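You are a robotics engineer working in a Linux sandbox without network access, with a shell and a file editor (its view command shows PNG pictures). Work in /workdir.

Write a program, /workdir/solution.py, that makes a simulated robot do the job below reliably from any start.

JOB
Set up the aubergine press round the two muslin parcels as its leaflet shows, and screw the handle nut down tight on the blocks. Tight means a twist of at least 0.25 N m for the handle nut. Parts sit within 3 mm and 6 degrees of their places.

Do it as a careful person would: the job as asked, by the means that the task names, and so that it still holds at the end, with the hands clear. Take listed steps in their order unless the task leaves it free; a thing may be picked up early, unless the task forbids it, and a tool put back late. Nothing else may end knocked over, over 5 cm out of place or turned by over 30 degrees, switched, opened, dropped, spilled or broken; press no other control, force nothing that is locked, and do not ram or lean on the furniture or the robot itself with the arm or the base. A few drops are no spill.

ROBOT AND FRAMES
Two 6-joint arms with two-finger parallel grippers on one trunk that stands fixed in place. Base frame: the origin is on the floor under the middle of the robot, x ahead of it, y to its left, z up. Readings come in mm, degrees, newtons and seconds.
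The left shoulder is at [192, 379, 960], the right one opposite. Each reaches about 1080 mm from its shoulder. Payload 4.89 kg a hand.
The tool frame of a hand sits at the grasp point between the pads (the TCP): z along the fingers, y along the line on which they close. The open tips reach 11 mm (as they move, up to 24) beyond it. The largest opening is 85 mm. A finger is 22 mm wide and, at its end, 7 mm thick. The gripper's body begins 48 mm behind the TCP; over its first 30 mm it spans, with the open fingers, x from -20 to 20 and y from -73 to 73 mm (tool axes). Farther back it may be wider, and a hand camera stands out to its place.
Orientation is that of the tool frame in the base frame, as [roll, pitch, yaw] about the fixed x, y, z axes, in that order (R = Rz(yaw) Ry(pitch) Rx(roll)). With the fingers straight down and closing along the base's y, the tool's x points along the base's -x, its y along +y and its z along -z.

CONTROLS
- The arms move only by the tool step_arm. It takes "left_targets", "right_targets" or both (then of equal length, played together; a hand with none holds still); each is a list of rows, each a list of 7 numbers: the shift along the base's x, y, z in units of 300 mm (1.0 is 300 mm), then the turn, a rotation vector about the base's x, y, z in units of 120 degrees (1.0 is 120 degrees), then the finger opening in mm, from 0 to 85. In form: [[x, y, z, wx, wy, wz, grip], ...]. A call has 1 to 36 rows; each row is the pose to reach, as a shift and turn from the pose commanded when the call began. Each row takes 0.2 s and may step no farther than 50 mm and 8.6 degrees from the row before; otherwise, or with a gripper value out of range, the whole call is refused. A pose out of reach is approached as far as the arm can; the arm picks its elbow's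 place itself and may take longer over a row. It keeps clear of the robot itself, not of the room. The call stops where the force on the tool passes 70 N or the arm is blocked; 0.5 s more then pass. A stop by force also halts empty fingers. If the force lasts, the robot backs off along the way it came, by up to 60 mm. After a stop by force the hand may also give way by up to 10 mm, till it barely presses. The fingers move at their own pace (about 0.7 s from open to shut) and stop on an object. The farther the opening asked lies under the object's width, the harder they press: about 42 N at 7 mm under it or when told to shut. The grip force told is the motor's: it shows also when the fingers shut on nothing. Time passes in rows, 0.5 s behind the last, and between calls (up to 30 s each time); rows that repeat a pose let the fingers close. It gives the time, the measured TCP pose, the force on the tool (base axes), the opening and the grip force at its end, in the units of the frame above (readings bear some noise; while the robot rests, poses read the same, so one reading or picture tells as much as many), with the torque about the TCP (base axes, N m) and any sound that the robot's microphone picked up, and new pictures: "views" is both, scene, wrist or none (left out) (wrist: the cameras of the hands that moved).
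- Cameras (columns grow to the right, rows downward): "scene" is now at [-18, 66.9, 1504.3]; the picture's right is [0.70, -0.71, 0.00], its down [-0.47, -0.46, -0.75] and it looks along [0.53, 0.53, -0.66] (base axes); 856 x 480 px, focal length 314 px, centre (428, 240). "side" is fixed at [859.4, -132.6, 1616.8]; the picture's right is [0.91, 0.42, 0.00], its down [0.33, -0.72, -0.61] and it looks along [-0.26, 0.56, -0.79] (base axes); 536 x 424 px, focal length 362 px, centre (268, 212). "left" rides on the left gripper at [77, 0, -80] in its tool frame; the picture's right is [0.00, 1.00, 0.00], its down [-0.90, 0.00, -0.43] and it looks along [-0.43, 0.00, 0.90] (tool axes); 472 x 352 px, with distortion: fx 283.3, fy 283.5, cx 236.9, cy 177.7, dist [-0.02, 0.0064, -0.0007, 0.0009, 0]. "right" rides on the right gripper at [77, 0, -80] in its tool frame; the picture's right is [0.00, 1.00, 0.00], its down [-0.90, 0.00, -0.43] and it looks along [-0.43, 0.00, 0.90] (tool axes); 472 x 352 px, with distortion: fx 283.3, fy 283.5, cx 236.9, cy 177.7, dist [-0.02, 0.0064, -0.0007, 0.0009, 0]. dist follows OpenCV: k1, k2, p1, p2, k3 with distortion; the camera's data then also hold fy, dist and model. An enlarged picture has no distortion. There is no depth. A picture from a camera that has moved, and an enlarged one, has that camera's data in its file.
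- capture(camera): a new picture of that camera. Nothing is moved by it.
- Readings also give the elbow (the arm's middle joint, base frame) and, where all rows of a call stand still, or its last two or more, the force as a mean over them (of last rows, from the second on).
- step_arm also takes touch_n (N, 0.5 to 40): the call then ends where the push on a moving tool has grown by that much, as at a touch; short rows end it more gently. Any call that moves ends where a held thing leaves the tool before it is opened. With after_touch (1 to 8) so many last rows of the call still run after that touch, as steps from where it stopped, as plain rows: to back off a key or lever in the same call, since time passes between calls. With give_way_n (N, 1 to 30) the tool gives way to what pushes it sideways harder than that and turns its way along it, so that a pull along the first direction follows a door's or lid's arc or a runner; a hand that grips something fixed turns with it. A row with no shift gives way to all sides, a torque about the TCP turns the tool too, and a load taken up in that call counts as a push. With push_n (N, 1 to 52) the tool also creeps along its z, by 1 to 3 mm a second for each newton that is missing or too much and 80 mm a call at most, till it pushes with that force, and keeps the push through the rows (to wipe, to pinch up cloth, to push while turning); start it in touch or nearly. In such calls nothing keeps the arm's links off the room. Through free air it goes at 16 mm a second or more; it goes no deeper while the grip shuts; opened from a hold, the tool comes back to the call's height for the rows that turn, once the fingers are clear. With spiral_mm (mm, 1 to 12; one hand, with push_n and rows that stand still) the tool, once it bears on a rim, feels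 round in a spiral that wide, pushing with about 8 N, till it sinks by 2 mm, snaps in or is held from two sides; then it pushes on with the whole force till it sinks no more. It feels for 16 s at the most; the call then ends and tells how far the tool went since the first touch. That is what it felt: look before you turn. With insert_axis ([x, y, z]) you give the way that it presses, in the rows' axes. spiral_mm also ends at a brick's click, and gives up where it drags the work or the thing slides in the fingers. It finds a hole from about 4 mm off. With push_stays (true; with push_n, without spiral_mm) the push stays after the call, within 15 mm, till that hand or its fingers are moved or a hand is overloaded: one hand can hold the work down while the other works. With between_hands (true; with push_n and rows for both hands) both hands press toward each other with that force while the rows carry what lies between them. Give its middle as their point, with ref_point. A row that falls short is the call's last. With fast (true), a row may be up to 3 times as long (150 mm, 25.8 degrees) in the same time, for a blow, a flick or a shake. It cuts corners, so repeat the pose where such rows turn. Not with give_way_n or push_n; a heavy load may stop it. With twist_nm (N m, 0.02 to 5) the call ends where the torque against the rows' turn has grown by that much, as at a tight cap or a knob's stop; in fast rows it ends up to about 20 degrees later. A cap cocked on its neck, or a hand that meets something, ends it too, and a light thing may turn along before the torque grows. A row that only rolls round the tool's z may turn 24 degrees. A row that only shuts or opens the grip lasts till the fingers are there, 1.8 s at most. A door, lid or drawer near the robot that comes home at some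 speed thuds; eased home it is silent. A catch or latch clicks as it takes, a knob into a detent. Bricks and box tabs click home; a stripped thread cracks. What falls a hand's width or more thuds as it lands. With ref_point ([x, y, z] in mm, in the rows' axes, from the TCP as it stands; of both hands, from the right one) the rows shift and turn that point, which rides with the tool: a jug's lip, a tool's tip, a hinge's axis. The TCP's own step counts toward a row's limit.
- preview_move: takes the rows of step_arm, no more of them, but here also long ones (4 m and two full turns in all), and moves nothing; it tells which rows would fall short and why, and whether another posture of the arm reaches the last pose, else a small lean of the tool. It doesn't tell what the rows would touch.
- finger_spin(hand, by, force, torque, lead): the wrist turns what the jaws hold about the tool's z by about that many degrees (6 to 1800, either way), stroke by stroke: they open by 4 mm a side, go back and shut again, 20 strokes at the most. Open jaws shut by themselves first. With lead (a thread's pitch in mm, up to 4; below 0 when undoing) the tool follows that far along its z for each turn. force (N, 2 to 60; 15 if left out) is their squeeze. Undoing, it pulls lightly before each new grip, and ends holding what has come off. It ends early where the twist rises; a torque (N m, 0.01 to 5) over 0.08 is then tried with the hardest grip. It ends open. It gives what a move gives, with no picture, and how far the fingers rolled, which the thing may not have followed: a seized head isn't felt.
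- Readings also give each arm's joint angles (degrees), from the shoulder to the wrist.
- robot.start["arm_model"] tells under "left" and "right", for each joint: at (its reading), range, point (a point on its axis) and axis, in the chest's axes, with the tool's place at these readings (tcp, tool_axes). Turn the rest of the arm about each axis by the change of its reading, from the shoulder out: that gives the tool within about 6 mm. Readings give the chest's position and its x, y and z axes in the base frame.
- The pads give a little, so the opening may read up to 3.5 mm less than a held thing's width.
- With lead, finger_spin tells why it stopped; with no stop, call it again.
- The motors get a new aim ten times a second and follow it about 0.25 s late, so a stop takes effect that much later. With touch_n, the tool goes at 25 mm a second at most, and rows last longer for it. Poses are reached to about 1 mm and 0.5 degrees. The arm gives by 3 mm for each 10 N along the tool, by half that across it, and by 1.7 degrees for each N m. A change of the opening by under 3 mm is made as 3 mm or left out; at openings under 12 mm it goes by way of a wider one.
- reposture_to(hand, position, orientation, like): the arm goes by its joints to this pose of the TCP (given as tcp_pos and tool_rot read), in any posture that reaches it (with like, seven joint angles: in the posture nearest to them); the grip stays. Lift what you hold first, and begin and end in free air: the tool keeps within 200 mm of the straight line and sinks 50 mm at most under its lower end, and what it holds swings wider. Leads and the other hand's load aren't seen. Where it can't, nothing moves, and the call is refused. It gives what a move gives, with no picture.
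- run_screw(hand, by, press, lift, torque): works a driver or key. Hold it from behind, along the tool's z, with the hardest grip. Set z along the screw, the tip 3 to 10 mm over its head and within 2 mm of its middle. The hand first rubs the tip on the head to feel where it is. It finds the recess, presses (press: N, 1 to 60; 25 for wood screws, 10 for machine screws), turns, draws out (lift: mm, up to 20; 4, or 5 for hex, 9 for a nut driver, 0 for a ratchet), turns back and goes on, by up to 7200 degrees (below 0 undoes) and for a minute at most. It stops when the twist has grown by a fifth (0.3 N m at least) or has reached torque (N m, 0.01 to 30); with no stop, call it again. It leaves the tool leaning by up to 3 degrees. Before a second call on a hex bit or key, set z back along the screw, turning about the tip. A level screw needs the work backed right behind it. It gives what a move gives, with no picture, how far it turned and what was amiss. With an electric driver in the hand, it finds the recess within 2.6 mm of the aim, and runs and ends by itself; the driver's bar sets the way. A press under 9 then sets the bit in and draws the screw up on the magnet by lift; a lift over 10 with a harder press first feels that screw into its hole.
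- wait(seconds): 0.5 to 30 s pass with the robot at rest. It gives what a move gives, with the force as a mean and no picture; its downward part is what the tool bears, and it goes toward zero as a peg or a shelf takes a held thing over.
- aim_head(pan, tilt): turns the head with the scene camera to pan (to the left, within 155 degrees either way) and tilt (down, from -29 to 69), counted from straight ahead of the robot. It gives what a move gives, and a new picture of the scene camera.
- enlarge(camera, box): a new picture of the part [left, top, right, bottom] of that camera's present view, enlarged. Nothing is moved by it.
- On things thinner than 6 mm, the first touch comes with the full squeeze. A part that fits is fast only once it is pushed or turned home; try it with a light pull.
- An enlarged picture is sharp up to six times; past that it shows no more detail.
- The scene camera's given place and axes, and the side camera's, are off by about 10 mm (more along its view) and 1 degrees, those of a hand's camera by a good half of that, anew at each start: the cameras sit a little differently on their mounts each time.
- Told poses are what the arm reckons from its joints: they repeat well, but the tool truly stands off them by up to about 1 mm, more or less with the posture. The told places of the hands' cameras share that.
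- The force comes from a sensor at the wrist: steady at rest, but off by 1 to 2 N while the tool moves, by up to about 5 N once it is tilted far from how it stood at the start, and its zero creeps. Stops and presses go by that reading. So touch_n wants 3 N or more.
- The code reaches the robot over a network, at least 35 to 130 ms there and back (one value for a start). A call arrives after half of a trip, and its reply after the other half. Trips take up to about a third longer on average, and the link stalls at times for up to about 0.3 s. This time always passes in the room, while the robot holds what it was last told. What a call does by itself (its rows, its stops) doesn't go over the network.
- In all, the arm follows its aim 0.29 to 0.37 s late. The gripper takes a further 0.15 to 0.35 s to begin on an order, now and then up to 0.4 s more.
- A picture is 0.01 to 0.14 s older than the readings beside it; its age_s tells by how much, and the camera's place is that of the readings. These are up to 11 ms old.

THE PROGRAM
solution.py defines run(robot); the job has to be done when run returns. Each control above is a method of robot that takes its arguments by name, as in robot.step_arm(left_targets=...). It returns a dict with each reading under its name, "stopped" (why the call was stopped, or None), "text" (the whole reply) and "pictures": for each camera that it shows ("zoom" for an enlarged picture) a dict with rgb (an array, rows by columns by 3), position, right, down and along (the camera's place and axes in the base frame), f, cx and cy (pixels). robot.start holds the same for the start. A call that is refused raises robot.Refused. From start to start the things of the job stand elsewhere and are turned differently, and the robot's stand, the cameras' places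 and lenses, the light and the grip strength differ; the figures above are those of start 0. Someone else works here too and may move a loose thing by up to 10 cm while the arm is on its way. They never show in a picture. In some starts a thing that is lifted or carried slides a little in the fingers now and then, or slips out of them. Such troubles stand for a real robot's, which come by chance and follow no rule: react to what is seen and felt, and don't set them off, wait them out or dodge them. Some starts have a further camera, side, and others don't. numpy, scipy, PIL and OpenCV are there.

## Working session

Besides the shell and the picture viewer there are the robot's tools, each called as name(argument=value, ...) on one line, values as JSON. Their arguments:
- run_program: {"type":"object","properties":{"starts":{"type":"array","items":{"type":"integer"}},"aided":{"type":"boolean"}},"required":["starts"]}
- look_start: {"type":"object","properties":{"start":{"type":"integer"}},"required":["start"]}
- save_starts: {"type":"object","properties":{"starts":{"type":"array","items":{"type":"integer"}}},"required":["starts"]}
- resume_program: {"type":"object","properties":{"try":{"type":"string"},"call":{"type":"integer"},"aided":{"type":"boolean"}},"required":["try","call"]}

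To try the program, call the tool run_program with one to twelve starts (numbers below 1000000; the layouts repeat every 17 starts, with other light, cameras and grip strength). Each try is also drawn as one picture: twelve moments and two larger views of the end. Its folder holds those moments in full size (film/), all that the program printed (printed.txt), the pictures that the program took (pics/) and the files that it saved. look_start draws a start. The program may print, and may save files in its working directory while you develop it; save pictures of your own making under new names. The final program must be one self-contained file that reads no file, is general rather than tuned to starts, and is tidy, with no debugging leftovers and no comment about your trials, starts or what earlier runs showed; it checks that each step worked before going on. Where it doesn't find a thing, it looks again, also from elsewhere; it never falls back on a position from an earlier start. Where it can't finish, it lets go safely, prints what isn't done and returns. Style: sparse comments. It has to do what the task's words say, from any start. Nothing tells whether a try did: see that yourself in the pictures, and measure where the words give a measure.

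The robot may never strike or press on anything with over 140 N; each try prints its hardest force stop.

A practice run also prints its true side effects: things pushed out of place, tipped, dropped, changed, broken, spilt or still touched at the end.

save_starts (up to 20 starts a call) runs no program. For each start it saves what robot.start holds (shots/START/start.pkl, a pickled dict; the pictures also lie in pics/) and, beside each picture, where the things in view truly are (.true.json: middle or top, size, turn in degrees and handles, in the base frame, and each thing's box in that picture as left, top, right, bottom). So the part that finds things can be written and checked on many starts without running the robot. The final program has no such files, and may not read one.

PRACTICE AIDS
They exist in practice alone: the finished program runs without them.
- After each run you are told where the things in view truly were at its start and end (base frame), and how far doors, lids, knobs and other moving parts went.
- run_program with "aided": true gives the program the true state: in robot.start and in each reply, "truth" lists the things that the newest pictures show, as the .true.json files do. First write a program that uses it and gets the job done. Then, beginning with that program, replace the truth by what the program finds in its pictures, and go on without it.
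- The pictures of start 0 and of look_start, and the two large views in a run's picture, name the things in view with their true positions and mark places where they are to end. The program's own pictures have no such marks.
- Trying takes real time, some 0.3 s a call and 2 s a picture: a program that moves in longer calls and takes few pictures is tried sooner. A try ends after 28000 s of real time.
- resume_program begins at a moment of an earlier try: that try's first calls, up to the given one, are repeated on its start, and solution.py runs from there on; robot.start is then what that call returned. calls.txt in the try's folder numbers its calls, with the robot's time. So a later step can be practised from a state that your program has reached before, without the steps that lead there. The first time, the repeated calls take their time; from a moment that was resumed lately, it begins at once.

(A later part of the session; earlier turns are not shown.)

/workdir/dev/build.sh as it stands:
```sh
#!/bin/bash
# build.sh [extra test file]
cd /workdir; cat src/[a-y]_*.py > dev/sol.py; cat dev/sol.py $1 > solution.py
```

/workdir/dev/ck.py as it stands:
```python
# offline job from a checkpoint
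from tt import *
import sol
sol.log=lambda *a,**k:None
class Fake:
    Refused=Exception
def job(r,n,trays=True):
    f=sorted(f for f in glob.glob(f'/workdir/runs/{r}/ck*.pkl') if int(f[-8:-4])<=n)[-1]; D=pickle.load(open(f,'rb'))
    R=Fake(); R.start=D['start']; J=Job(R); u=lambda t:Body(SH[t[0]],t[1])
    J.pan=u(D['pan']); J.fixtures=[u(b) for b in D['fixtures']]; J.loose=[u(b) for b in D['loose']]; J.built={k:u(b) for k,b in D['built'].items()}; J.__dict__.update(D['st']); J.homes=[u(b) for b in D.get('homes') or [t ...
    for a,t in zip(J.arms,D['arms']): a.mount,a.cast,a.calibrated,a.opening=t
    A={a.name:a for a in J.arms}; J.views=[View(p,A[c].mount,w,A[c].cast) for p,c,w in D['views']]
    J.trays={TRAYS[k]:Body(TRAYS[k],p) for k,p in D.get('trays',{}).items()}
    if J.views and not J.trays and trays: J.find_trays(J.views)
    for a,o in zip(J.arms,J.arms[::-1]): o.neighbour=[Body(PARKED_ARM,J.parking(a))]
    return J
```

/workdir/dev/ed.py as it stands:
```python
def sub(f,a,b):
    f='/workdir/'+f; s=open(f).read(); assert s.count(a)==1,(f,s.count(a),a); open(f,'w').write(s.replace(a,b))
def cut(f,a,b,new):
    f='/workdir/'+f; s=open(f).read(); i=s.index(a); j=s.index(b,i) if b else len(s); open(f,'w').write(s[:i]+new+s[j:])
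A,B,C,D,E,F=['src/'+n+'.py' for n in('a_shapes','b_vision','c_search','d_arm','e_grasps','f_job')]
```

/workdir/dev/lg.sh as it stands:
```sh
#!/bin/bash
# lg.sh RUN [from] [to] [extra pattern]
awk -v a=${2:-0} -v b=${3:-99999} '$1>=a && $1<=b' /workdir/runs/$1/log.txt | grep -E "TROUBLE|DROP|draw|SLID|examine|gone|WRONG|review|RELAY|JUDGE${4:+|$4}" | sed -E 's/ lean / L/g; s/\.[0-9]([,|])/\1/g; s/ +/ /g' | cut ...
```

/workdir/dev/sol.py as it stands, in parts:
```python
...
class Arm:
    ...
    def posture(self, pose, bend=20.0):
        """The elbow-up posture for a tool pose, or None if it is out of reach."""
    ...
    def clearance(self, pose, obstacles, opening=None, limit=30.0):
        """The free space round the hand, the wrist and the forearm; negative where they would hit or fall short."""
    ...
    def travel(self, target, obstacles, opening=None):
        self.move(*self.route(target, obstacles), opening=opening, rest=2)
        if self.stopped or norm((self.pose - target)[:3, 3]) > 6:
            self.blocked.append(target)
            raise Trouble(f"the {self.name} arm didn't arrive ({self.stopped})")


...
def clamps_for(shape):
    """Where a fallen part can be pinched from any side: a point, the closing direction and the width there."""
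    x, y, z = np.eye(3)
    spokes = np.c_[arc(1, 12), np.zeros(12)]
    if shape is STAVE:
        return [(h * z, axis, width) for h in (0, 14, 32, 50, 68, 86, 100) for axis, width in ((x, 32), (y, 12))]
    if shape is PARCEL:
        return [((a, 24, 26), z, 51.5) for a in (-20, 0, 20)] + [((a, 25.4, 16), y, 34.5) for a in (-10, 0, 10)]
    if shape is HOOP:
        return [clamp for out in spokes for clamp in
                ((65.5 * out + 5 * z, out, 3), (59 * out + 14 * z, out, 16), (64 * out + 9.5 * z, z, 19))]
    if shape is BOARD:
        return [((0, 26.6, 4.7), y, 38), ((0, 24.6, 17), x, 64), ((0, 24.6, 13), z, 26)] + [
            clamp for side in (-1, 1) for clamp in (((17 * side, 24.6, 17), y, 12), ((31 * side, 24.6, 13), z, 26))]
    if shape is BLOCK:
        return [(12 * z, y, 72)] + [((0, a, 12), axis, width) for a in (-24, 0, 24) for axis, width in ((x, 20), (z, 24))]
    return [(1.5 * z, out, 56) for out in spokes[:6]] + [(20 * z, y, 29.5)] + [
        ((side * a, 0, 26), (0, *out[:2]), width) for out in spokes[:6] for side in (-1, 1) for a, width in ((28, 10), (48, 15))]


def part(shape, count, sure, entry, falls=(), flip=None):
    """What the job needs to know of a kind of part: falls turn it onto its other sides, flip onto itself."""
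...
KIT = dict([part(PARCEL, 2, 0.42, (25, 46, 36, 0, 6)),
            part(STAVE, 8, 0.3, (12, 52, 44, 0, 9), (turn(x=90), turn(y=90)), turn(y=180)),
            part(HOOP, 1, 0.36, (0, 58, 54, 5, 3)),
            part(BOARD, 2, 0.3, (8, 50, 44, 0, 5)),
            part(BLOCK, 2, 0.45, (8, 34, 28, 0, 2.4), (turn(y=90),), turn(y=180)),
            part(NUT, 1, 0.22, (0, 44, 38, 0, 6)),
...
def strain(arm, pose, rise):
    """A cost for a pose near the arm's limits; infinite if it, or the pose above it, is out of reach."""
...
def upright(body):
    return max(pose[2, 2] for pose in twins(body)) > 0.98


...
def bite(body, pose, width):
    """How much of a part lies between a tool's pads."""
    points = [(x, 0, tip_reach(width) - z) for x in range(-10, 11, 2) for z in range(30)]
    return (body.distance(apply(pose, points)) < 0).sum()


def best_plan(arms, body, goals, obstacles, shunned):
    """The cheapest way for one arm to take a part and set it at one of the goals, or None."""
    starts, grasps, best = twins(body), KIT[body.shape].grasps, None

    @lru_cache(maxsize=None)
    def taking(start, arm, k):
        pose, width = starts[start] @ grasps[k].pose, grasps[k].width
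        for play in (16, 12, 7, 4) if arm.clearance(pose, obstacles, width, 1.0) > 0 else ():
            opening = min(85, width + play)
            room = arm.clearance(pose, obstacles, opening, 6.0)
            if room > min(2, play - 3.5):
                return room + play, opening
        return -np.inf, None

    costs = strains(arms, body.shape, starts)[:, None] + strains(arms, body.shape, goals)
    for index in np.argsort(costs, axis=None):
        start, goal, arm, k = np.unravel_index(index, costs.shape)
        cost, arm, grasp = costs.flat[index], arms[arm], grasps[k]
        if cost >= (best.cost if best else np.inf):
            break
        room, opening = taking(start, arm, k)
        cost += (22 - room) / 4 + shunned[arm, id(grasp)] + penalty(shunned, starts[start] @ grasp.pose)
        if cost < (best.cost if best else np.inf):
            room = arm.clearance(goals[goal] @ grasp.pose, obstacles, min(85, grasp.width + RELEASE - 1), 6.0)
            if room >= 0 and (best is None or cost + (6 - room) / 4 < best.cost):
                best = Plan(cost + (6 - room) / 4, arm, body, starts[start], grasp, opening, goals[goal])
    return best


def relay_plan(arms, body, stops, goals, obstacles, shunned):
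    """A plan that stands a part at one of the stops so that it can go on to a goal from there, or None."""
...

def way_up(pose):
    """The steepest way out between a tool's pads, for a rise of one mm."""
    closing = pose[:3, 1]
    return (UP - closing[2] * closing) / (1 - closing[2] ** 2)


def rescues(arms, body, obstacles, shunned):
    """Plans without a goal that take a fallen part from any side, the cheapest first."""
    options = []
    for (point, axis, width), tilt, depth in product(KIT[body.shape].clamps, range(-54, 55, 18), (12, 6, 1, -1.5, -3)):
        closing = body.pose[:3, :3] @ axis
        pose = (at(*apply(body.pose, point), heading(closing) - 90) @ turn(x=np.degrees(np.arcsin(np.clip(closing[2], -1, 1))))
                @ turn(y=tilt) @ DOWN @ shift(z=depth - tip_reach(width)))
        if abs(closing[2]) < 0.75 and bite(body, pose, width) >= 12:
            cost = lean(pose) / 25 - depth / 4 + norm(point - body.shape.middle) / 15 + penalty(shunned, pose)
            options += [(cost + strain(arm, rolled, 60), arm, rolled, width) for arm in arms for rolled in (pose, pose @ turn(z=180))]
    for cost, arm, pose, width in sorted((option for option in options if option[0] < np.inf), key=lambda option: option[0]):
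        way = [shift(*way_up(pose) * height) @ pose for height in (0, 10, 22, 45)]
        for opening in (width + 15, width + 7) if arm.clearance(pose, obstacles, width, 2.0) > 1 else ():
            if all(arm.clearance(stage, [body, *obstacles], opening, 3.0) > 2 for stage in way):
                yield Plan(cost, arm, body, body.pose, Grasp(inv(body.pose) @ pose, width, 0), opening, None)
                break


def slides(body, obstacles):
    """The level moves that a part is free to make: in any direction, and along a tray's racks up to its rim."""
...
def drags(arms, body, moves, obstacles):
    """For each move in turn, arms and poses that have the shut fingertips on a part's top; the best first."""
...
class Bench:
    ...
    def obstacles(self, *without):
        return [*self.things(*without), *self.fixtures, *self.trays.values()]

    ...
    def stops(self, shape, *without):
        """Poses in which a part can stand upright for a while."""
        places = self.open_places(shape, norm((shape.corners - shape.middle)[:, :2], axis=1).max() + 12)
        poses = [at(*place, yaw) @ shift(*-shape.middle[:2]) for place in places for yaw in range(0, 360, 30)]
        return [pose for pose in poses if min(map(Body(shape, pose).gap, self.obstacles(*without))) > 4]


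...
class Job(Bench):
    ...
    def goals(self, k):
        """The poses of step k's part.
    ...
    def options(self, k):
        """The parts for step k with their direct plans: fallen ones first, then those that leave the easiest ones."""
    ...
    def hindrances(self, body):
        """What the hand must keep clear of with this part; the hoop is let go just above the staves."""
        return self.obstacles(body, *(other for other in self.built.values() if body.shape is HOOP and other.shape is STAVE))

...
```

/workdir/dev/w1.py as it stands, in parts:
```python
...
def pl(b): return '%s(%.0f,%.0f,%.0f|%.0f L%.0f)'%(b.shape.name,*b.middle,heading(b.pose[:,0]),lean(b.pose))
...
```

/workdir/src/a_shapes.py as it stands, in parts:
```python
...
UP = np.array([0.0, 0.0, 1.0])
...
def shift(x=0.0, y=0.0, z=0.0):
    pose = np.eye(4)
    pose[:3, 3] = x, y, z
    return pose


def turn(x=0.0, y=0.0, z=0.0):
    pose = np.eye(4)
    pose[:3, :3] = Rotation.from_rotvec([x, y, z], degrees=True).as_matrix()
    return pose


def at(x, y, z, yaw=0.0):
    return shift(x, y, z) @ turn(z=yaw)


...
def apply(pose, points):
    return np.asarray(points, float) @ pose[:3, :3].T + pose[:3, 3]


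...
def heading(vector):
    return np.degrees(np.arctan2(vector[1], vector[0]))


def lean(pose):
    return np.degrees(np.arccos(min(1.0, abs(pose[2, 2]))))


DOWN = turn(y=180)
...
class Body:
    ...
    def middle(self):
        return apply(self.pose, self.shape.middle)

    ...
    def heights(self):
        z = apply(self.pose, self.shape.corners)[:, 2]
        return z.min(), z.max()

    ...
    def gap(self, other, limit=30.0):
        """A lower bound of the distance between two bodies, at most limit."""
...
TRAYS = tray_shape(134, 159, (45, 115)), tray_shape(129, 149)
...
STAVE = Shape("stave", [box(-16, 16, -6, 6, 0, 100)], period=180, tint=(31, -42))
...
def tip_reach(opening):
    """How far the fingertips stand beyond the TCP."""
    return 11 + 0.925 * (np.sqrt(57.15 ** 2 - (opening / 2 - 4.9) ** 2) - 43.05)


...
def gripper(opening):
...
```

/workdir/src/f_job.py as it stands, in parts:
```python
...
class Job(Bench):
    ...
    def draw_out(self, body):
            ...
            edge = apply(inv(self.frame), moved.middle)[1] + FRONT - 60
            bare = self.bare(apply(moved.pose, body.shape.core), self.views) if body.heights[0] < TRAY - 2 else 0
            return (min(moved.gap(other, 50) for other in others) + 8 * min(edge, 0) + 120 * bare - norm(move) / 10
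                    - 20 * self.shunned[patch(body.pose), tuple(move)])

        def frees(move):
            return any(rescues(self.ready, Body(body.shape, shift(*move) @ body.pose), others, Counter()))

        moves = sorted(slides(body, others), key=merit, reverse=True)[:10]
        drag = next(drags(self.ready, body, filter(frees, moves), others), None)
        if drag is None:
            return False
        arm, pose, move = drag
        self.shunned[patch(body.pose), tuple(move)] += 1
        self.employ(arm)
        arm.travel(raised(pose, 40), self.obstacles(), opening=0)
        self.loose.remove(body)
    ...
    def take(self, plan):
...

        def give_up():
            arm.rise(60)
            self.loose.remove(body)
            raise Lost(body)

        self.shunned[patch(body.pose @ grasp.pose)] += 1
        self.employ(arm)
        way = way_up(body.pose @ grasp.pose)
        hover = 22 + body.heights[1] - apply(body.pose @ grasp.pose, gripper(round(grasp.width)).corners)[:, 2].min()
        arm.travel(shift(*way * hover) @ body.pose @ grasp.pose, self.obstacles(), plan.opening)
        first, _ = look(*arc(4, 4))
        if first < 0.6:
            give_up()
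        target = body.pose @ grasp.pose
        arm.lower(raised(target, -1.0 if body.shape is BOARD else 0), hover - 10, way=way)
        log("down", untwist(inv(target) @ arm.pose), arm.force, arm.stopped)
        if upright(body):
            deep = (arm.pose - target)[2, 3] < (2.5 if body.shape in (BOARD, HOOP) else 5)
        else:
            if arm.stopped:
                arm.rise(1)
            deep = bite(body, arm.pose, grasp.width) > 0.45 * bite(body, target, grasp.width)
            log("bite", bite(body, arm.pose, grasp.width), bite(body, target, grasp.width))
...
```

```bash
cd /workdir/dev; ./lg.sh 038_start35 0 99999 'rescue|plan|bite|pass|set_down|found' | grep -v "review" | cut -c1-135 | head -75
```

```text
 710 2279s examine stave(817,-229,744|-86.2 L89.6) 0.96 stave(816,-228,743|-86.2 L89.7) 0.94 0.83
 710 2279s found stave(816,-228,744|-86.2 L89.6) 2.40
 716 2294s examine stave(786,-57,803|-1.0 L31.6) 0.94 stave(786,-57,802|-0.9 L31.6) 0.92 0.59
 716 2294s found stave(785,-57,803|-1.1 L31.6) 1.67
 722 2314s examine stave(804,-207,756|68.0 L90.0) 0.28 stave(816,-228,759|-86.8 L88.7) 0.66 0.50
 740 2376s examine stave(785,-303,761|163.5 L90.0) 0.36 stave(793,-323,773|173.2 L88.7) 0.47 0.24
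 759 2445s examine stave(837,171,795|87.9 L0.0) 0.78 stave(837,171,793|88.3 L0.1) 0.80 0.67
 759 2445s found stave(837,171,794|88.4 L0.0) 2.14
 762 2488s draw stave(816,-228,744|-86.2 L89.6) [-16.63 6.89] right 5.00 [ 0.49 -0.16 2.43] [-0.6 0.4 2.3] stopped in row 15 (right
 763 2490s drawn [-17.51 7.34 2.43] [ 2.1 -0.8 5.6] None
 782 2532s examine stave(797,-220,745|-86.2 L89.9) 0.95 stave(797,-220,744|-86.3 L89.7) 0.95 0.83
 782 2532s found stave(797,-220,744|-86.3 L89.9) 2.31
 782 2532s rescue stave(797,-220,744|-86.3 L89.9) -0.00 right 1.38 32 39 PASS [650.22 15.86 824.67] 45.05 12 [661.57 -35.88 740. ]
 785 2570s bite 20 25
 795 2591s pass [-0.83 0.37 -0.49 0.34 0.27 -0.68] 12.10 [ 0.7 -1.7 0.1] None
 801 2609s set_down [ 0.44 -0.16 0.64 -0.07 -0.24 -0.14] [ 1.1 -0.8 -0.4] stopped in row 20 (left 
 803 2612s plan 2 stave(786,-57,802|-0.9 L31.4) left 40.00 32 48 8.88 RELAY [ 641.57 -175.88]
 803 2612s TROUBLE the left arm has no room at its goal
 808 2649s plan 2 stave(786,-57,802|179.1 L31.4) left 40.00 32 48 9.36 RELAY [ 641.57 -175.88]
 808 2649s TROUBLE the left arm has no room at its goal
 813 2686s plan 2 stave(786,-57,802|179.1 L31.4) left 50.00 32 48 9.70 RELAY [ 641.57 -175.88]
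 813 2686s TROUBLE the left arm has no room at its goal
 817 2722s plan 2 stave(786,-57,802|179.1 L31.4) left 40.00 32 48 10.14 RELAY [ 641.57 -175.88]
 817 2722s TROUBLE the left arm has no room at its goal
 821 2757s plan 2 stave(786,-57,802|179.1 L31.4) left 40.00 32 48 10.38 RELAY [ 641.57 -175.88]
 821 2757s TROUBLE the left arm has no room at its goal
 825 2793s plan 2 stave(786,-57,802|179.1 L31.4) left 40.00 32 48 10.86 RELAY [ 641.57 -175.88]
 825 2793s TROUBLE the left arm has no room at its goal
 829 2828s plan 2 stave(786,-57,802|179.1 L31.4) left 50.00 32 48 11.20 RELAY [ 641.57 -175.88]
 833 2872s bite 72 66
 841 2893s set_down [ 0.13 -0.65 0.01 -0.11 0.12 0.21] [ 2. -1.6 2.7] stopped in row 20 (left 
 843 2897s plan 2 stave(661,-35,790|90.0 L0.0) right 0.00 12 28 0.83 direct
 858 2959s plan 5 stave(641,-176,790|-60.0 L0.0) right 0.00 12 28 1.44 direct
 880 3043s TROUBLE the stave doesn't go into its place
 887 3058s set_down [ 0.17 -0.38 0.03 -0.32 0.09 0.38] [0.1 0.5 0.8] stopped in row 20 (right
 901 3085s plan 6 stave(837,171,794|88.4 L0.0) left 0.00 12 28 0.97 direct
 916 3143s plan 7 stave(661,-36,790|0.0 L0.0) right 0.00 12 28 0.83 direct
 931 3200s TROUBLE no stave can be brought to its place
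 949 3266s examine stave(869,108,751|174.0 L90.0) 0.94 stave(869,108,749|174.2 L89.6) 0.94 0.83
 949 3266s found stave(869,108,750|174.1 L90.0) 2.45
 955 3293s examine stave(999,165,806|157.1 L15.6) 0.34 stave(1041,179,805|158.9 L4.4) 0.45 0.31
 993 3431s examine stave(796,66,795|84.2 L0.0) 0.23 stave(797,65,795|85.9 L1.2) 0.25 0.04
 999 3447s examine stave(808,65,795|80.9 L0.0) 0.23 stave(837,88,818|85.2 L69.7) 0.52 0.27
1019 3522s examine stave(851,107,761|68.8 L90.0) 0.47 stave(869,109,754|-5.7 L86.6) 0.76 0.66
1032 3571s examine stave(833,-349,795|96.3 L0.0) 0.25 stave(806,-320,786|-137.5 L59.1) 0.47 0.25
1045 3614s examine stave(881,161,795|82.0 L0.0) 0.33 stave(880,124,776|55.6 L85.5) 0.43 0.21
1051 3640s examine stave(865,75,764|-7.3 L82.4) 0.42 stave(866,109,763|-7.0 L88.8) 0.61 0.51
1057 3656s examine stave(865,76,761|173.8 L88.6) 0.40 stave(869,108,751|-5.8 L89.9) 0.90 0.80
1077 3711s examine stave(848,117,761|-92.8 L90.0) 0.36 stave(869,124,793|-73.5 L54.7) 0.55 0.35
1077 3711s TROUBLE no stave can be brought to its place
1093 3771s examine stave(869,108,751|174.0 L90.0) 0.93 stave(869,108,749|174.2 L89.7) 0.94 0.83
1093 3771s found stave(869,108,750|174.1 L90.0) 2.45
1099 3800s examine stave(999,165,806|156.9 L14.8) 0.34 stave(1040,179,802|158.6 L5.7) 0.47 0.32
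1119 3865s examine stave(811,78,795|80.9 L0.0) 0.29 stave(837,76,831|-72.2 L50.4) 0.44 0.25
1126 3886s examine stave(787,-303,761|-119.3 L90.0) 0.41 stave(793,-299,775|172.3 L88.6) 0.55 0.25
1145 3955s examine stave(795,66,795|83.9 L0.0) 0.23 stave(836,78,806|75.3 L59.3) 0.47 0.23
1152 3976s examine stave(785,-304,761|164.2 L90.0) 0.37 stave(793,-299,770|174.9 L88.9) 0.62 0.29
1171 4047s examine stave(851,107,761|109.9 L90.0) 0.49 stave(868,108,760|173.0 L88.6) 0.61 0.54
1184 4095s examine stave(832,-349,795|91.0 L0.0) 0.25 stave(794,-332,795|-85.7 L46.7) 0.47 0.26
1197 4138s examine stave(881,161,795|81.6 L0.0) 0.33 stave(881,164,775|-26.9 L81.3) 0.50 0.18
1203 4164s examine stave(866,76,767|-6.0 L79.4) 0.34 stave(869,109,771|-11.3 L85.2) 0.63 0.52
1209 4180s examine stave(864,70,760|173.2 L90.0) 0.41 stave(869,109,759|-5.5 L84.3) 0.64 0.54
1229 4237s examine stave(848,116,761|-142.5 L90.0) 0.38 stave(873,108,771|-7.9 L89.2) 0.62 0.52
1229 4237s TROUBLE no stave can be brought to its place
1245 4296s examine stave(869,108,751|174.0 L90.0) 0.94 stave(869,108,749|174.2 L89.7) 0.93 0.82
1245 4296s found stave(869,108,750|174.1 L90.0) 2.44
1252 4330s examine stave(998,165,811|157.2 L15.3) 0.31 stave(1006,158,774|159.8 L38.9) 0.46 0.26
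1284 4439s examine stave(795,66,795|83.6 L0.0) 0.24 stave(796,65,795|85.0 L0.9) 0.25 0.04
1290 4455s examine stave(808,65,795|81.5 L0.0) 0.25 stave(839,86,817|92.9 L58.8) 0.47 0.26
1303 4512s examine stave(802,-309,766|13.5 L84.7) 0.41 stave(800,-328,769|2.1 L89.8) 0.48 0.33
1316 4547s examine stave(851,109,761|55.7 L90.0) 0.51 stave(873,109,769|171.3 L88.9) 0.66 0.57
1329 4596s examine stave(832,-352,795|91.6 L0.0) 0.25 stave(806,-320,781|-177.9 L59.3) 0.43 0.25
```

```bash
cd /workdir/dev; cat > w5.py <<'E'
from w1 import *
J=job('038_start35',int(sys.argv[1]))
T=J.trays[TRAYS[0]]
b=[b for b in J.loose if b.shape is STAVE][0]; others=J.obstacles(b)
print(pl(b),apply(inv(T.pose)@b.pose,b.shape.corners).round(1)[[0,2,5,7]])
for run in (48,-110):
  m=T.pose[:2,0]*run; body=Body(STAVE,shift(*m)@b.pose)
  for (point, axis, width), tilt, depth in product(KIT[STAVE].clamps, (0,18,-18), (1, -1.5, -3)):
    closing = body.pose[:3, :3] @ axis
    pose = (at(*apply(body.pose, point), heading(closing) - 90) @ turn(x=np.degrees(np.arcsin(np.clip(closing[2], -1, 1)))) @ turn(y=tilt) @ DOWN @ shift(z=depth - tip_reach(width)))
    if abs(closing[2])<.75 and point[2] in (0,100) and abs(apply(inv(T.pose),pose[:3,3])[0])>110:
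        print(run,point[2],tilt,depth,bite(body,pose,width),[round(Body(gripper(w),pose).gap(T),1) for w in (32,39,47)],[round(strain(a,r,60),1) for a in J.arms for r in (pose,pose@turn(z=180))])
print([(m@T.pose[:2,:2]).round(0).tolist() for m in slides(b,others)])
J=job('038_start35',805)
p=[o for o in J.options(2)][0]; 
pl_=relay_plan(J.ready,p[0],J.stops(STAVE,p[0]),J.goals(2),J.hindrances(p[0]),J.shunned)
P=pl_.start@pl_.grasp.pose; way=way_up(P); hover=22+p[0].heights[1]-apply(P,gripper(32).corners)[:,2].min(); H=shift(*way*hover)@P
print(way,hover,lean(P),pl_.arm.posture(H,12) is not None,[(o.shape.name,round(pl_.arm.clearance(H,[o],48),1)) for o in J.obstacles() if pl_.arm.clearance(H,[o],48)<5],pl_.arm.clearance(H,[],48))
E
python3 w5.py 1240; ls ../runs/038_start35/ck1*.pkl | tr '\n' ' ' | sed 's/[^ ]*ck//g'
```

```text
1077.pkl 1081.pkl 1099.pkl 1229.pkl 1233.pkl 1252.pkl Traceback (most recent call last):
  File "/workdir/dev/w5.py", line 4, in <module>
    b=[b for b in J.loose if b.shape is STAVE][0]; others=J.obstacles(b)
      ~~~~~~~~~~~~~~~~~~~~~~~~~~~~~~~~~~~~~~~~^^^
IndexError: list index out of range
```

```bash
cd /workdir/dev; python3 w5.py 1252
```

```text
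stave(870,109,751|174 L90) [[ 81.8  93.8   4.6]
 [ 79.8  61.9   4.6]
 [-20.   68.2  16.6]
 [-18.  100.1  16.6]]
48 0.0 0 1 45 [np.float64(-0.4), np.float64(0.3), np.float64(1.4)] [np.float64(2.0), np.float64(2.0), inf, inf]
48 0.0 0 -1.5 30 [np.float64(1.8), np.float64(1.6), np.float64(1.4)] [np.float64(2.0), np.float64(2.0), inf, inf]
48 0.0 0 -3 23 [np.float64(1.8), np.float64(1.6), np.float64(1.4)] [np.float64(2.0), np.float64(2.0), inf, inf]
48 0.0 18 1 54 [np.float64(-0.8), np.float64(-1.4), np.float64(-1.6)] [np.float64(0.1), np.float64(0.1), inf, inf]
48 0.0 18 -1.5 42 [np.float64(-0.7), np.float64(-1.4), np.float64(-1.6)] [np.float64(0.1), np.float64(0.1), inf, inf]
48 0.0 18 -3 32 [np.float64(-0.7), np.float64(-1.4), np.float64(-1.6)] [np.float64(0.1), np.float64(0.1), inf, inf]
48 0.0 -18 1 31 [np.float64(-1.9), np.float64(-1.0), np.float64(-0.6)] [inf, inf, 0.0, np.float64(0.0)]
48 0.0 -18 -1.5 17 [np.float64(0.0), np.float64(0.8), np.float64(1.7)] [inf, inf, 0.0, np.float64(0.0)]
48 0.0 -18 -3 10 [np.float64(1.5), np.float64(2.2), np.float64(3.2)] [inf, inf, 0.0, np.float64(0.0)]
-110 100.0 0 1 37 [np.float64(-0.4), np.float64(0.3), np.float64(1.4)] [0.0, 0.0, inf, inf]
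-110 100.0 0 -1.5 25 [np.float64(2.0), np.float64(1.8), np.float64(1.7)] [0.0, 0.0, inf, inf]
-110 100.0 0 -3 15 [np.float64(2.0), np.float64(1.8), np.float64(1.7)] [0.0, 0.0, inf, inf]
-110 100.0 18 1 32 [np.float64(-1.4), np.float64(-0.8), np.float64(-0.7)] [0.0, 0.0, inf, inf]
-110 100.0 18 -1.5 17 [np.float64(0.0), np.float64(0.8), np.float64(1.8)] [0.0, 0.0, inf, inf]
-110 100.0 18 -3 10 [np.float64(1.5), np.float64(2.2), np.float64(3.2)] [0.0, 0.0, inf, inf]
-110 100.0 -18 1 55 [np.float64(-1.0), np.float64(-1.2), np.float64(-1.4)] [0.0, 0.0, inf, inf]
-110 100.0 -18 -1.5 42 [np.float64(-1.0), np.float64(-1.2), np.float64(-1.4)] [0.0, 0.0, inf, inf]
-110 100.0 -18 -3 32 [np.float64(-1.0), np.float64(-1.2), np.float64(-1.4)] [0.0, 0.0, inf, inf]
[[-0.0, 4.0], [-2.0, 4.0], [-4.0, 4.0], [-11.0, 4.0], [-90.0, -4.0], [-45.0, -2.0], [-110.0, -4.0], [-13.0, -6.0], [-5.0, -6.0], [-2.0, -6.0], [0.0, -6.0], [3.0, -5.0], [6.0, -5.0], [17.0, -6.0], [48.0, 2.0], [45.0, 2.0], [9.0, 4.0], [4.0, 4.0], [1.0, 4.0], [-90.0, -0.0], [-45.0, -0.0], [-110.0, -0.0], [48.0, 0.0], [45.0, 0.0]]Traceback (most recent call last):
  File "/workdir/dev/w5.py", line 17, in <module>
    P=pl_.start@pl_.grasp.pose; way=way_up(P); hover=22+p[0].heights[1]-apply(P,gripper(32).corners)[:,2].min(); H=shift(*way*hover)@P
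      ^^^^^^^^^
AttributeError: 'NoneType' object has no attribute 'start'
```

```bash
cd /workdir/dev; python3 - <<'E'
from ed import *
sub(E,"for h in (0, 14, 32, 50, 68, 86, 100)","for h in (-2.5, 14, 32, 50, 68, 86, 102.5)")
E
./build.sh dev/rec.py; python3 w1.py 038_start35 1252; cat > w6.py <<'E'
from w1 import *
J=job('038_start35',809)
b=[b for b in J.loose if b.shape is STAVE and 20<lean(b.pose)<40][0]
pl_=relay_plan(J.ready,b,J.stops(STAVE,b),J.goals(2),J.hindrances(b),J.shunned)
P=pl_.start@pl_.grasp.pose; way=way_up(P); hover=22+b.heights[1]-apply(P,gripper(32).corners)[:,2].min(); H=shift(*way*hover)@P
print(way,hover,lean(P),pl_.arm.posture(H,12) is not None,[(o.shape.name,round(pl_.arm.clearance(H,[o],48),1)) for o in J.obstacles() if pl_.arm.clearance(H,[o],48)<5],pl_.arm.clearance(H,[],48))
E
python3 w6.py
```

```text
1252 trays [array([-247.,   33.,   -4.]), array([274.,  -0.,  -1.])] ['stave(870,109,751|174 L90)']
   in tray frame [array([31., 81., 11.])] gap [np.float64(3.2), 30.0]
  make_room
  TROUBLE no stave can be brought to its place
  23 s []
[ 0.6  -0.01  1.  ] 81.8150473715915 52.932261648286676 False [('pan', -100.0), ('half board', -100.0), ('half board', -100.0), ('handle nut', -100.0), ('block', -100.0), ('block', -100.0), ('stave', -100.0), ('hoop', -100.0), ('stave', -100.0), ('stave', -100.0), ('stave', -100.0), ('stave', -100.0), ('stave', -100.0), ('parcel', -100.0), ('parcel', -100.0), ('stave', -100.0), ('stave', -100.0), ('room', -100.0), ('leaflet', -100.0), ('tray', -100.0), ('tray', -100.0)] -100.0
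```

```bash
cd /workdir/dev; cat > w7.py <<'E'
from w1 import *
J=job('038_start35',1252)
T=J.trays[TRAYS[0]]
b=[b for b in J.loose if b.shape is STAVE][0]; others=J.obstacles(b)
for run in (48,-110):
  m=T.pose[:2,0]*run; body=Body(STAVE,shift(*m)@b.pose)
  for (point, axis, width), tilt, depth in product(KIT[STAVE].clamps, (0,18,-18), (1, -1.5, -3)):
    closing = body.pose[:3, :3] @ axis
    pose = (at(*apply(body.pose, point), heading(closing) - 90) @ turn(x=np.degrees(np.arcsin(np.clip(closing[2], -1, 1)))) @ turn(y=tilt) @ DOWN @ shift(z=depth - tip_reach(width)))
    if abs(closing[2])<.75 and abs(apply(inv(T.pose),pose[:3,3])[0])>110 and bite(body,pose,width)>=8:
        print(run,point[2],tilt,depth,bite(body,pose,width),np.round([Body(gripper(w),pose).gap(T) for w in (32,39,47)],1),np.round([a.clearance(r,[body,*others],39,3) for a in J.arms for r in (pose,pose@turn(z=180))],1))
  print(next(drags(J.ready,b,[m],others),None) is not None)
E
python3 w7.py
```

```text
48 -2.5 0 1 32 [-0.4  0.3  1.4] [0.3 0.3 0.3 0.3]
48 -2.5 0 -1.5 20 [2.1 2.8 3.8] [2.8 2.8 2.8 2.8]
48 -2.5 0 -3 16 [3.6 4.  3.8] [3 3 3 3]
48 -2.5 18 1 45 [-1.2 -0.8  0.4] [  -0.8   -0.8 -100.  -100. ]
48 -2.5 18 -1.5 36 [0.9 0.7 0.6] [   0.7    0.7 -100.  -100. ]
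48 -2.5 18 -3 28 [1.  0.8 0.5] [   0.8    0.8 -100.  -100. ]
48 -2.5 -18 1 22 [-1.7 -0.7  0.4] [-100.  -100.    -1.1   -0.7]
48 -2.5 -18 -1.5 11 [0.8 1.6 2.4] [-100.  -100.    -1.     1.6]
48 14.0 0 1 82 [-3.2 -3.  -3.4] [-3. -3. -3. -3.]
48 14.0 0 -1.5 55 [-0.9 -3.  -3.4] [-3. -3. -3. -3.]
48 14.0 0 -3 38 [-0.7 -3.  -3.4] [-3. -3. -3. -3.]
48 14.0 -18 1 86 [-2.7 -3.1 -3.5] [-100.  -100.    -3.1   -3.1]
48 14.0 -18 -1.5 59 [-1.  -3.6 -3.5] [-100.  -100.    -3.6   -3.6]
48 14.0 -18 -3 42 [-0.7 -3.2 -3.2] [-100.  -100.    -3.2   -3.2]
True
-110 86.0 0 1 82 [-3.1 -3.3 -3.7] [  -3.3   -3.3 -100.  -100. ]
-110 86.0 0 -1.5 55 [-2.7 -3.3 -3.7] [  -3.3   -3.3 -100.  -100. ]
-110 86.0 0 -3 38 [-2.7 -3.3 -3.6] [  -3.3   -3.3 -100.  -100. ]
-110 86.0 18 1 86 [-2.7 -3.4 -3.4] [  -3.4   -3.4 -100.  -100. ]
-110 86.0 18 -1.5 59 [-2.7 -3.4 -3.3] [  -3.4   -3.4 -100.  -100. ]
-110 86.0 18 -3 42 [-2.7 -2.9 -2.9] [  -2.9   -2.9 -100.  -100. ]
-110 102.5 0 1 28 [-0.4  0.3  1.4] [   0.3    0.3 -100.  -100. ]
-110 102.5 0 -1.5 20 [2.1 2.8 3.9] [   2.8    2.8 -100.  -100. ]
-110 102.5 0 -3 12 [3.6 4.2 4. ] [   3.    3. -100. -100.]
-110 102.5 18 1 22 [-1.2 -0.7  0.1] [  -0.7   -0.7 -100.  -100. ]
-110 102.5 18 -1.5 11 [1.  1.7 2.6] [   1.7    1.7 -100.  -100. ]
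-110 102.5 -18 1 45 [-1.3 -1.   0.1] [  -1.   -1. -100. -100.]
-110 102.5 -18 -1.5 36 [1.  0.9 0.8] [   0.9    0.9 -100.  -100. ]
-110 102.5 -18 -3 28 [1.2 1.1 0.8] [   1.1    1.1 -100.  -100. ]
True
```

```bash
cd /workdir/dev; cat > e6.py <<'E'
from ed import *
sub(F,"key=merit, reverse=True)[:10]","key=merit, reverse=True)")
cut(E,"def way_up(pose):","def rescues(","")
sub(E,'''def best_plan(arms''','''def way_up(pose):
    """The steepest way out between a tool's pads, for a rise of one mm."""
    closing = pose[:3, 1]
    return (UP - closing[2] * closing) / (1 - closing[2] ** 2)


def approach(body, pose, width):
    """The pose from which a tool comes down on a part."""
    rise = 22 + body.heights[1] - apply(pose, gripper(round(width)).corners)[:, 2].min()
    return shift(*way_up(pose) * rise) @ pose


def best_plan(arms''')
sub(E,'''        for play in (16, 12, 7, 4) if arm.clearance(pose, obstacles, width, 1.0) > 0 else ():
''','''        free = all(arm.clearance(p, obstacles, width, 1.0) > 0 for p in (pose, approach(body, pose, width)))
        for play in (16, 12, 7, 4) if free else ():
''')
sub(E,"for height in (0, 10, 22, 45)]","for height in (0, 10, 22, 45)] + [approach(body, pose, width)]")
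sub(F,'''        way = way_up(body.pose @ grasp.pose)
        hover = 22 + body.heights[1] - apply(body.pose @ grasp.pose, gripper(round(grasp.width)).corners)[:, 2].min()
        arm.travel(shift(*way * hover) @ body.pose @ grasp.pose, self.obstacles(), plan.opening)
''','''        arm.travel(approach(body, body.pose @ grasp.pose, grasp.width), self.obstacles(), plan.opening)
''')
sub(F,"hover - 10, way=way)","(arm.pose - target)[2, 3] - 10, way=way_up(target))")
E
python3 e6.py; ./build.sh dev/rec.py; python3 w1.py 038_start35 1252 809; cat > hook_ch.py <<'E'

_options=Job.options
Job.options=lambda s,k: sorted(_options(s,k),key=lambda o:(norm(o[0].middle[:2]-(869,80))>110 or upright(o[0]), norm(o[0].middle[:2]-(640,-100))))
STOP=3
E
./res.sh 035_start35 225 hook_ch.py; grep -n "def carry_press" -A4 ../src/f_job.py | head
```

```text
1252 trays [array([-247.,   33.,   -4.]), array([274.,  -0.,  -1.])] ['stave(870,109,751|174 L90)']
   in tray frame [array([31., 81., 11.])] gap [np.float64(3.2), 30.0]
  drag left
  33 s [(((np.float64(34.0), np.float64(3.0), np.float64(30.0)), (np.float64(-8.817456953860943e-15), np.float64(-48.0))), 1)]
809 trays [array([-246.,   33.,   -4.]), array([273.,   0.,  -1.])] ['stave(870,109,750|174 L90)', 'stave(869,109,764|-5 L89)', 'stave(786,-57,802|179 L31)']
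   in tray frame [array([31., 81., 11.])] gap [np.float64(3.2), 30.0]
   in tray frame [array([30., 80., 24.])] gap [np.float64(3.5), 30.0]
   in tray frame [array([200.,   4.,  62.])] gap [30.0, 30.0]
  drag left
  44 s [(((np.float64(34.0), np.float64(5.0), np.float64(30.0)), (np.float64(19.13417161825449), np.float64(46.19397662556434))), 1)]
/workdir/runs/035_start35/ck0225.pkl
676:    def carry_press(self, move):
677-        """Lifts the press by its spindle and shifts it; False if no hand gets there."""
678-        plan = best_plan(self.ready, self.pan, [move @ self.pan.pose], self.obstacles(self.pan), self.shunned)
679-        if plan is None:
680-            return False
```

resume_program(try="035_start35", call=225)

```text
start 35: the program ran to its end; ended at 868 s after 68 calls; force stops 0; side effects: none; picture: runs/039_start35/film.png
truly, at the start (base frame, mm): red press pan middle [761.0, -116.0, 813.0], turned -88.0 degrees; basket stave middle [796.0, 260.0, 795.0], turned -51.0 degrees; basket stave middle [832.0, 177.0, 795.0], turned -91.0 degrees; basket stave middle [729.0, 259.0, 795.0], turned 60.0 degrees; basket stave middle [735.0, 33.0, 795.0], turned -36.0 degrees; basket stave middle [871.0, 174.0, 795.0], turned -175.0 degrees; basket stave middle [984.0, 184.0, 790.0], turned -88.0 degrees; basket stave middle [862.0, 227.0, 795.0], turned -106.0 degrees; basket stave middle [871.0, 27.0, 795.0], turned -12.0 degrees; steel hoop middle [718.0, 149.0, 754.0], turned -91.0 degrees; muslin parcel middle [879.0, -318.0, 771.0], turned -89.0 degrees; half board middle [810.0, -319.0, 758.0], turned -89.0 degrees; pressing block middle [708.0, -287.0, 757.0], turned -89.0 degrees; muslin parcel middle [881.0, -433.0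, 771.0], turned -89.0 degrees; half board middle [812.0, -435.0, 758.0], turned -89.0 degrees; pressing block middle [709.0, -339.0, 757.0], turned -89.0 degrees
truly, at the end (base frame, mm): red press pan middle [761.0, -116.0, 813.0], turned -88.0 degrees; basket stave middle [802.0, 255.0, 795.0], turned -53.0 degrees; basket stave middle [836.0, 172.0, 795.0], turned -92.0 degrees; basket stave middle [769.0, 220.0, 751.0], turned 72.0 degrees; basket stave middle [736.0, 30.0, 795.0], turned -37.0 degrees; basket stave middle [771.0, -170.0, 802.0], turned -179.0 degrees; basket stave middle [1048.0, 165.0, 748.0], turned -111.0 degrees; basket stave middle [929.0, 204.0, 763.0], turned -103.0 degrees; basket stave middle [942.0, -13.0, 746.0], turned 88.0 degrees; steel hoop middle [722.0, 146.0, 754.0], turned -92.0 degrees; muslin parcel middle [796.0, -115.0, 792.0], turned -88.0 degrees; half board middle [810.0, -319.0, 758.0], turned -89.0 degrees; pressing block middle [708.0, -287.0, 757.0], turned -89.0 degrees; muslin parcel middle [744.0, -118.0, 792.0], turned 93.0 degrees; half board middle [812.0, -435.0, 758.0], turned -89.0 degrees; pressing block middle [709.0, -339.0, 757.0], turned -89.0 degrees
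reached 3 []
```

```bash
cd /workdir/dev; ./lg.sh 039_start35 0 99999 'rescue|plan|bite|pass|set_down|grip|hold' | cut -c1-135
```

```text
 228 696s draw stave(869,108,750|174.1 L90.0) [ -0.85 -43.99] left 5.00 [ 0.1 -0.01 0.94] [-0.3 -0.7 0.4] stopped in row 16 (left 
 229 700s drawn [ 0.2 -46.11 0.84] [-0.8 1. 4.6] None
 236 711s gone stave(730,258,795|60.5 L0.0)
 236 711s gone stave(864,225,795|73.5 L0.0)
 242 726s examine stave(868,62,751|174.0 L90.0) 0.84 stave(869,62,750|174.1 L89.9) 0.84 0.75
 248 741s examine stave(932,205,751|74.4 L90.0) 0.54 stave(930,203,761|-102.8 L78.4) 0.95 0.79
 255 766s examine stave(1013,178,746|68.7 L90.0) 0.53 stave(1011,178,745|69.1 L89.2) 0.58 0.36
 255 766s rescue stave(869,62,750|174.1 L90.0) 0.00 left 0.00 32 47 PASS [ 649.89 -316.45 824.64] 45.00 12 [661.63 -36.52 740. ]
 259 789s bite 16 20
 261 791s grip 32.00 28.10 [-0.4 -0.1 0.9]
 263 793s hold [ 0.3 0.03 0.02 -0.03 -0.09 0. ] 0.84 32.00 [-0. -3.] 0.79 0.73
 267 813s hold [-0.01 0.02 0.04 0.01 -0.02 -0. ] 0.79 32.00 [-0. -3.] 0.93 0.84
 270 820s pass [ 0.61 -0.43 0.18 0.03 -0.14 -0.16] 12.10 [ 0.8 0.2 -2.1] None
 276 836s hold [ 0.07 0.45 -0. 0.05 -0.04 -0.02] 0.82 12.10 [1.3 0. ] 0.89 0.90
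 277 841s set_down [-0.6 0.16 0.81 0.08 -0.01 -0.19] [ 0.5 -0.2 1.2] stopped in row 20 (right
 279 845s plan 2 stave(662,-36,790|-150.0 L0.0) right 0.00 12 28 0.83 direct
 284 853s grip 12.10 28.40 [0.6 0.1 0.6]
 286 855s hold [-0.11 0.03 -0. 0.04 0.06 0.02] 0.94 12.10 [-0. 0.] 0.76 0.76
 288 859s hold [-0.03 0.1 -0.01 0.05 0.03 0.01] 0.93 12.10 [-0. 0.] 0.88 0.89
```

```bash
cd /workdir/dev; cp -r ../src src_039; ./build.sh dev/rec.py; tail -1 ../solution.py
```

```text
RESUME=None; CAP=3300; STOP=99
```

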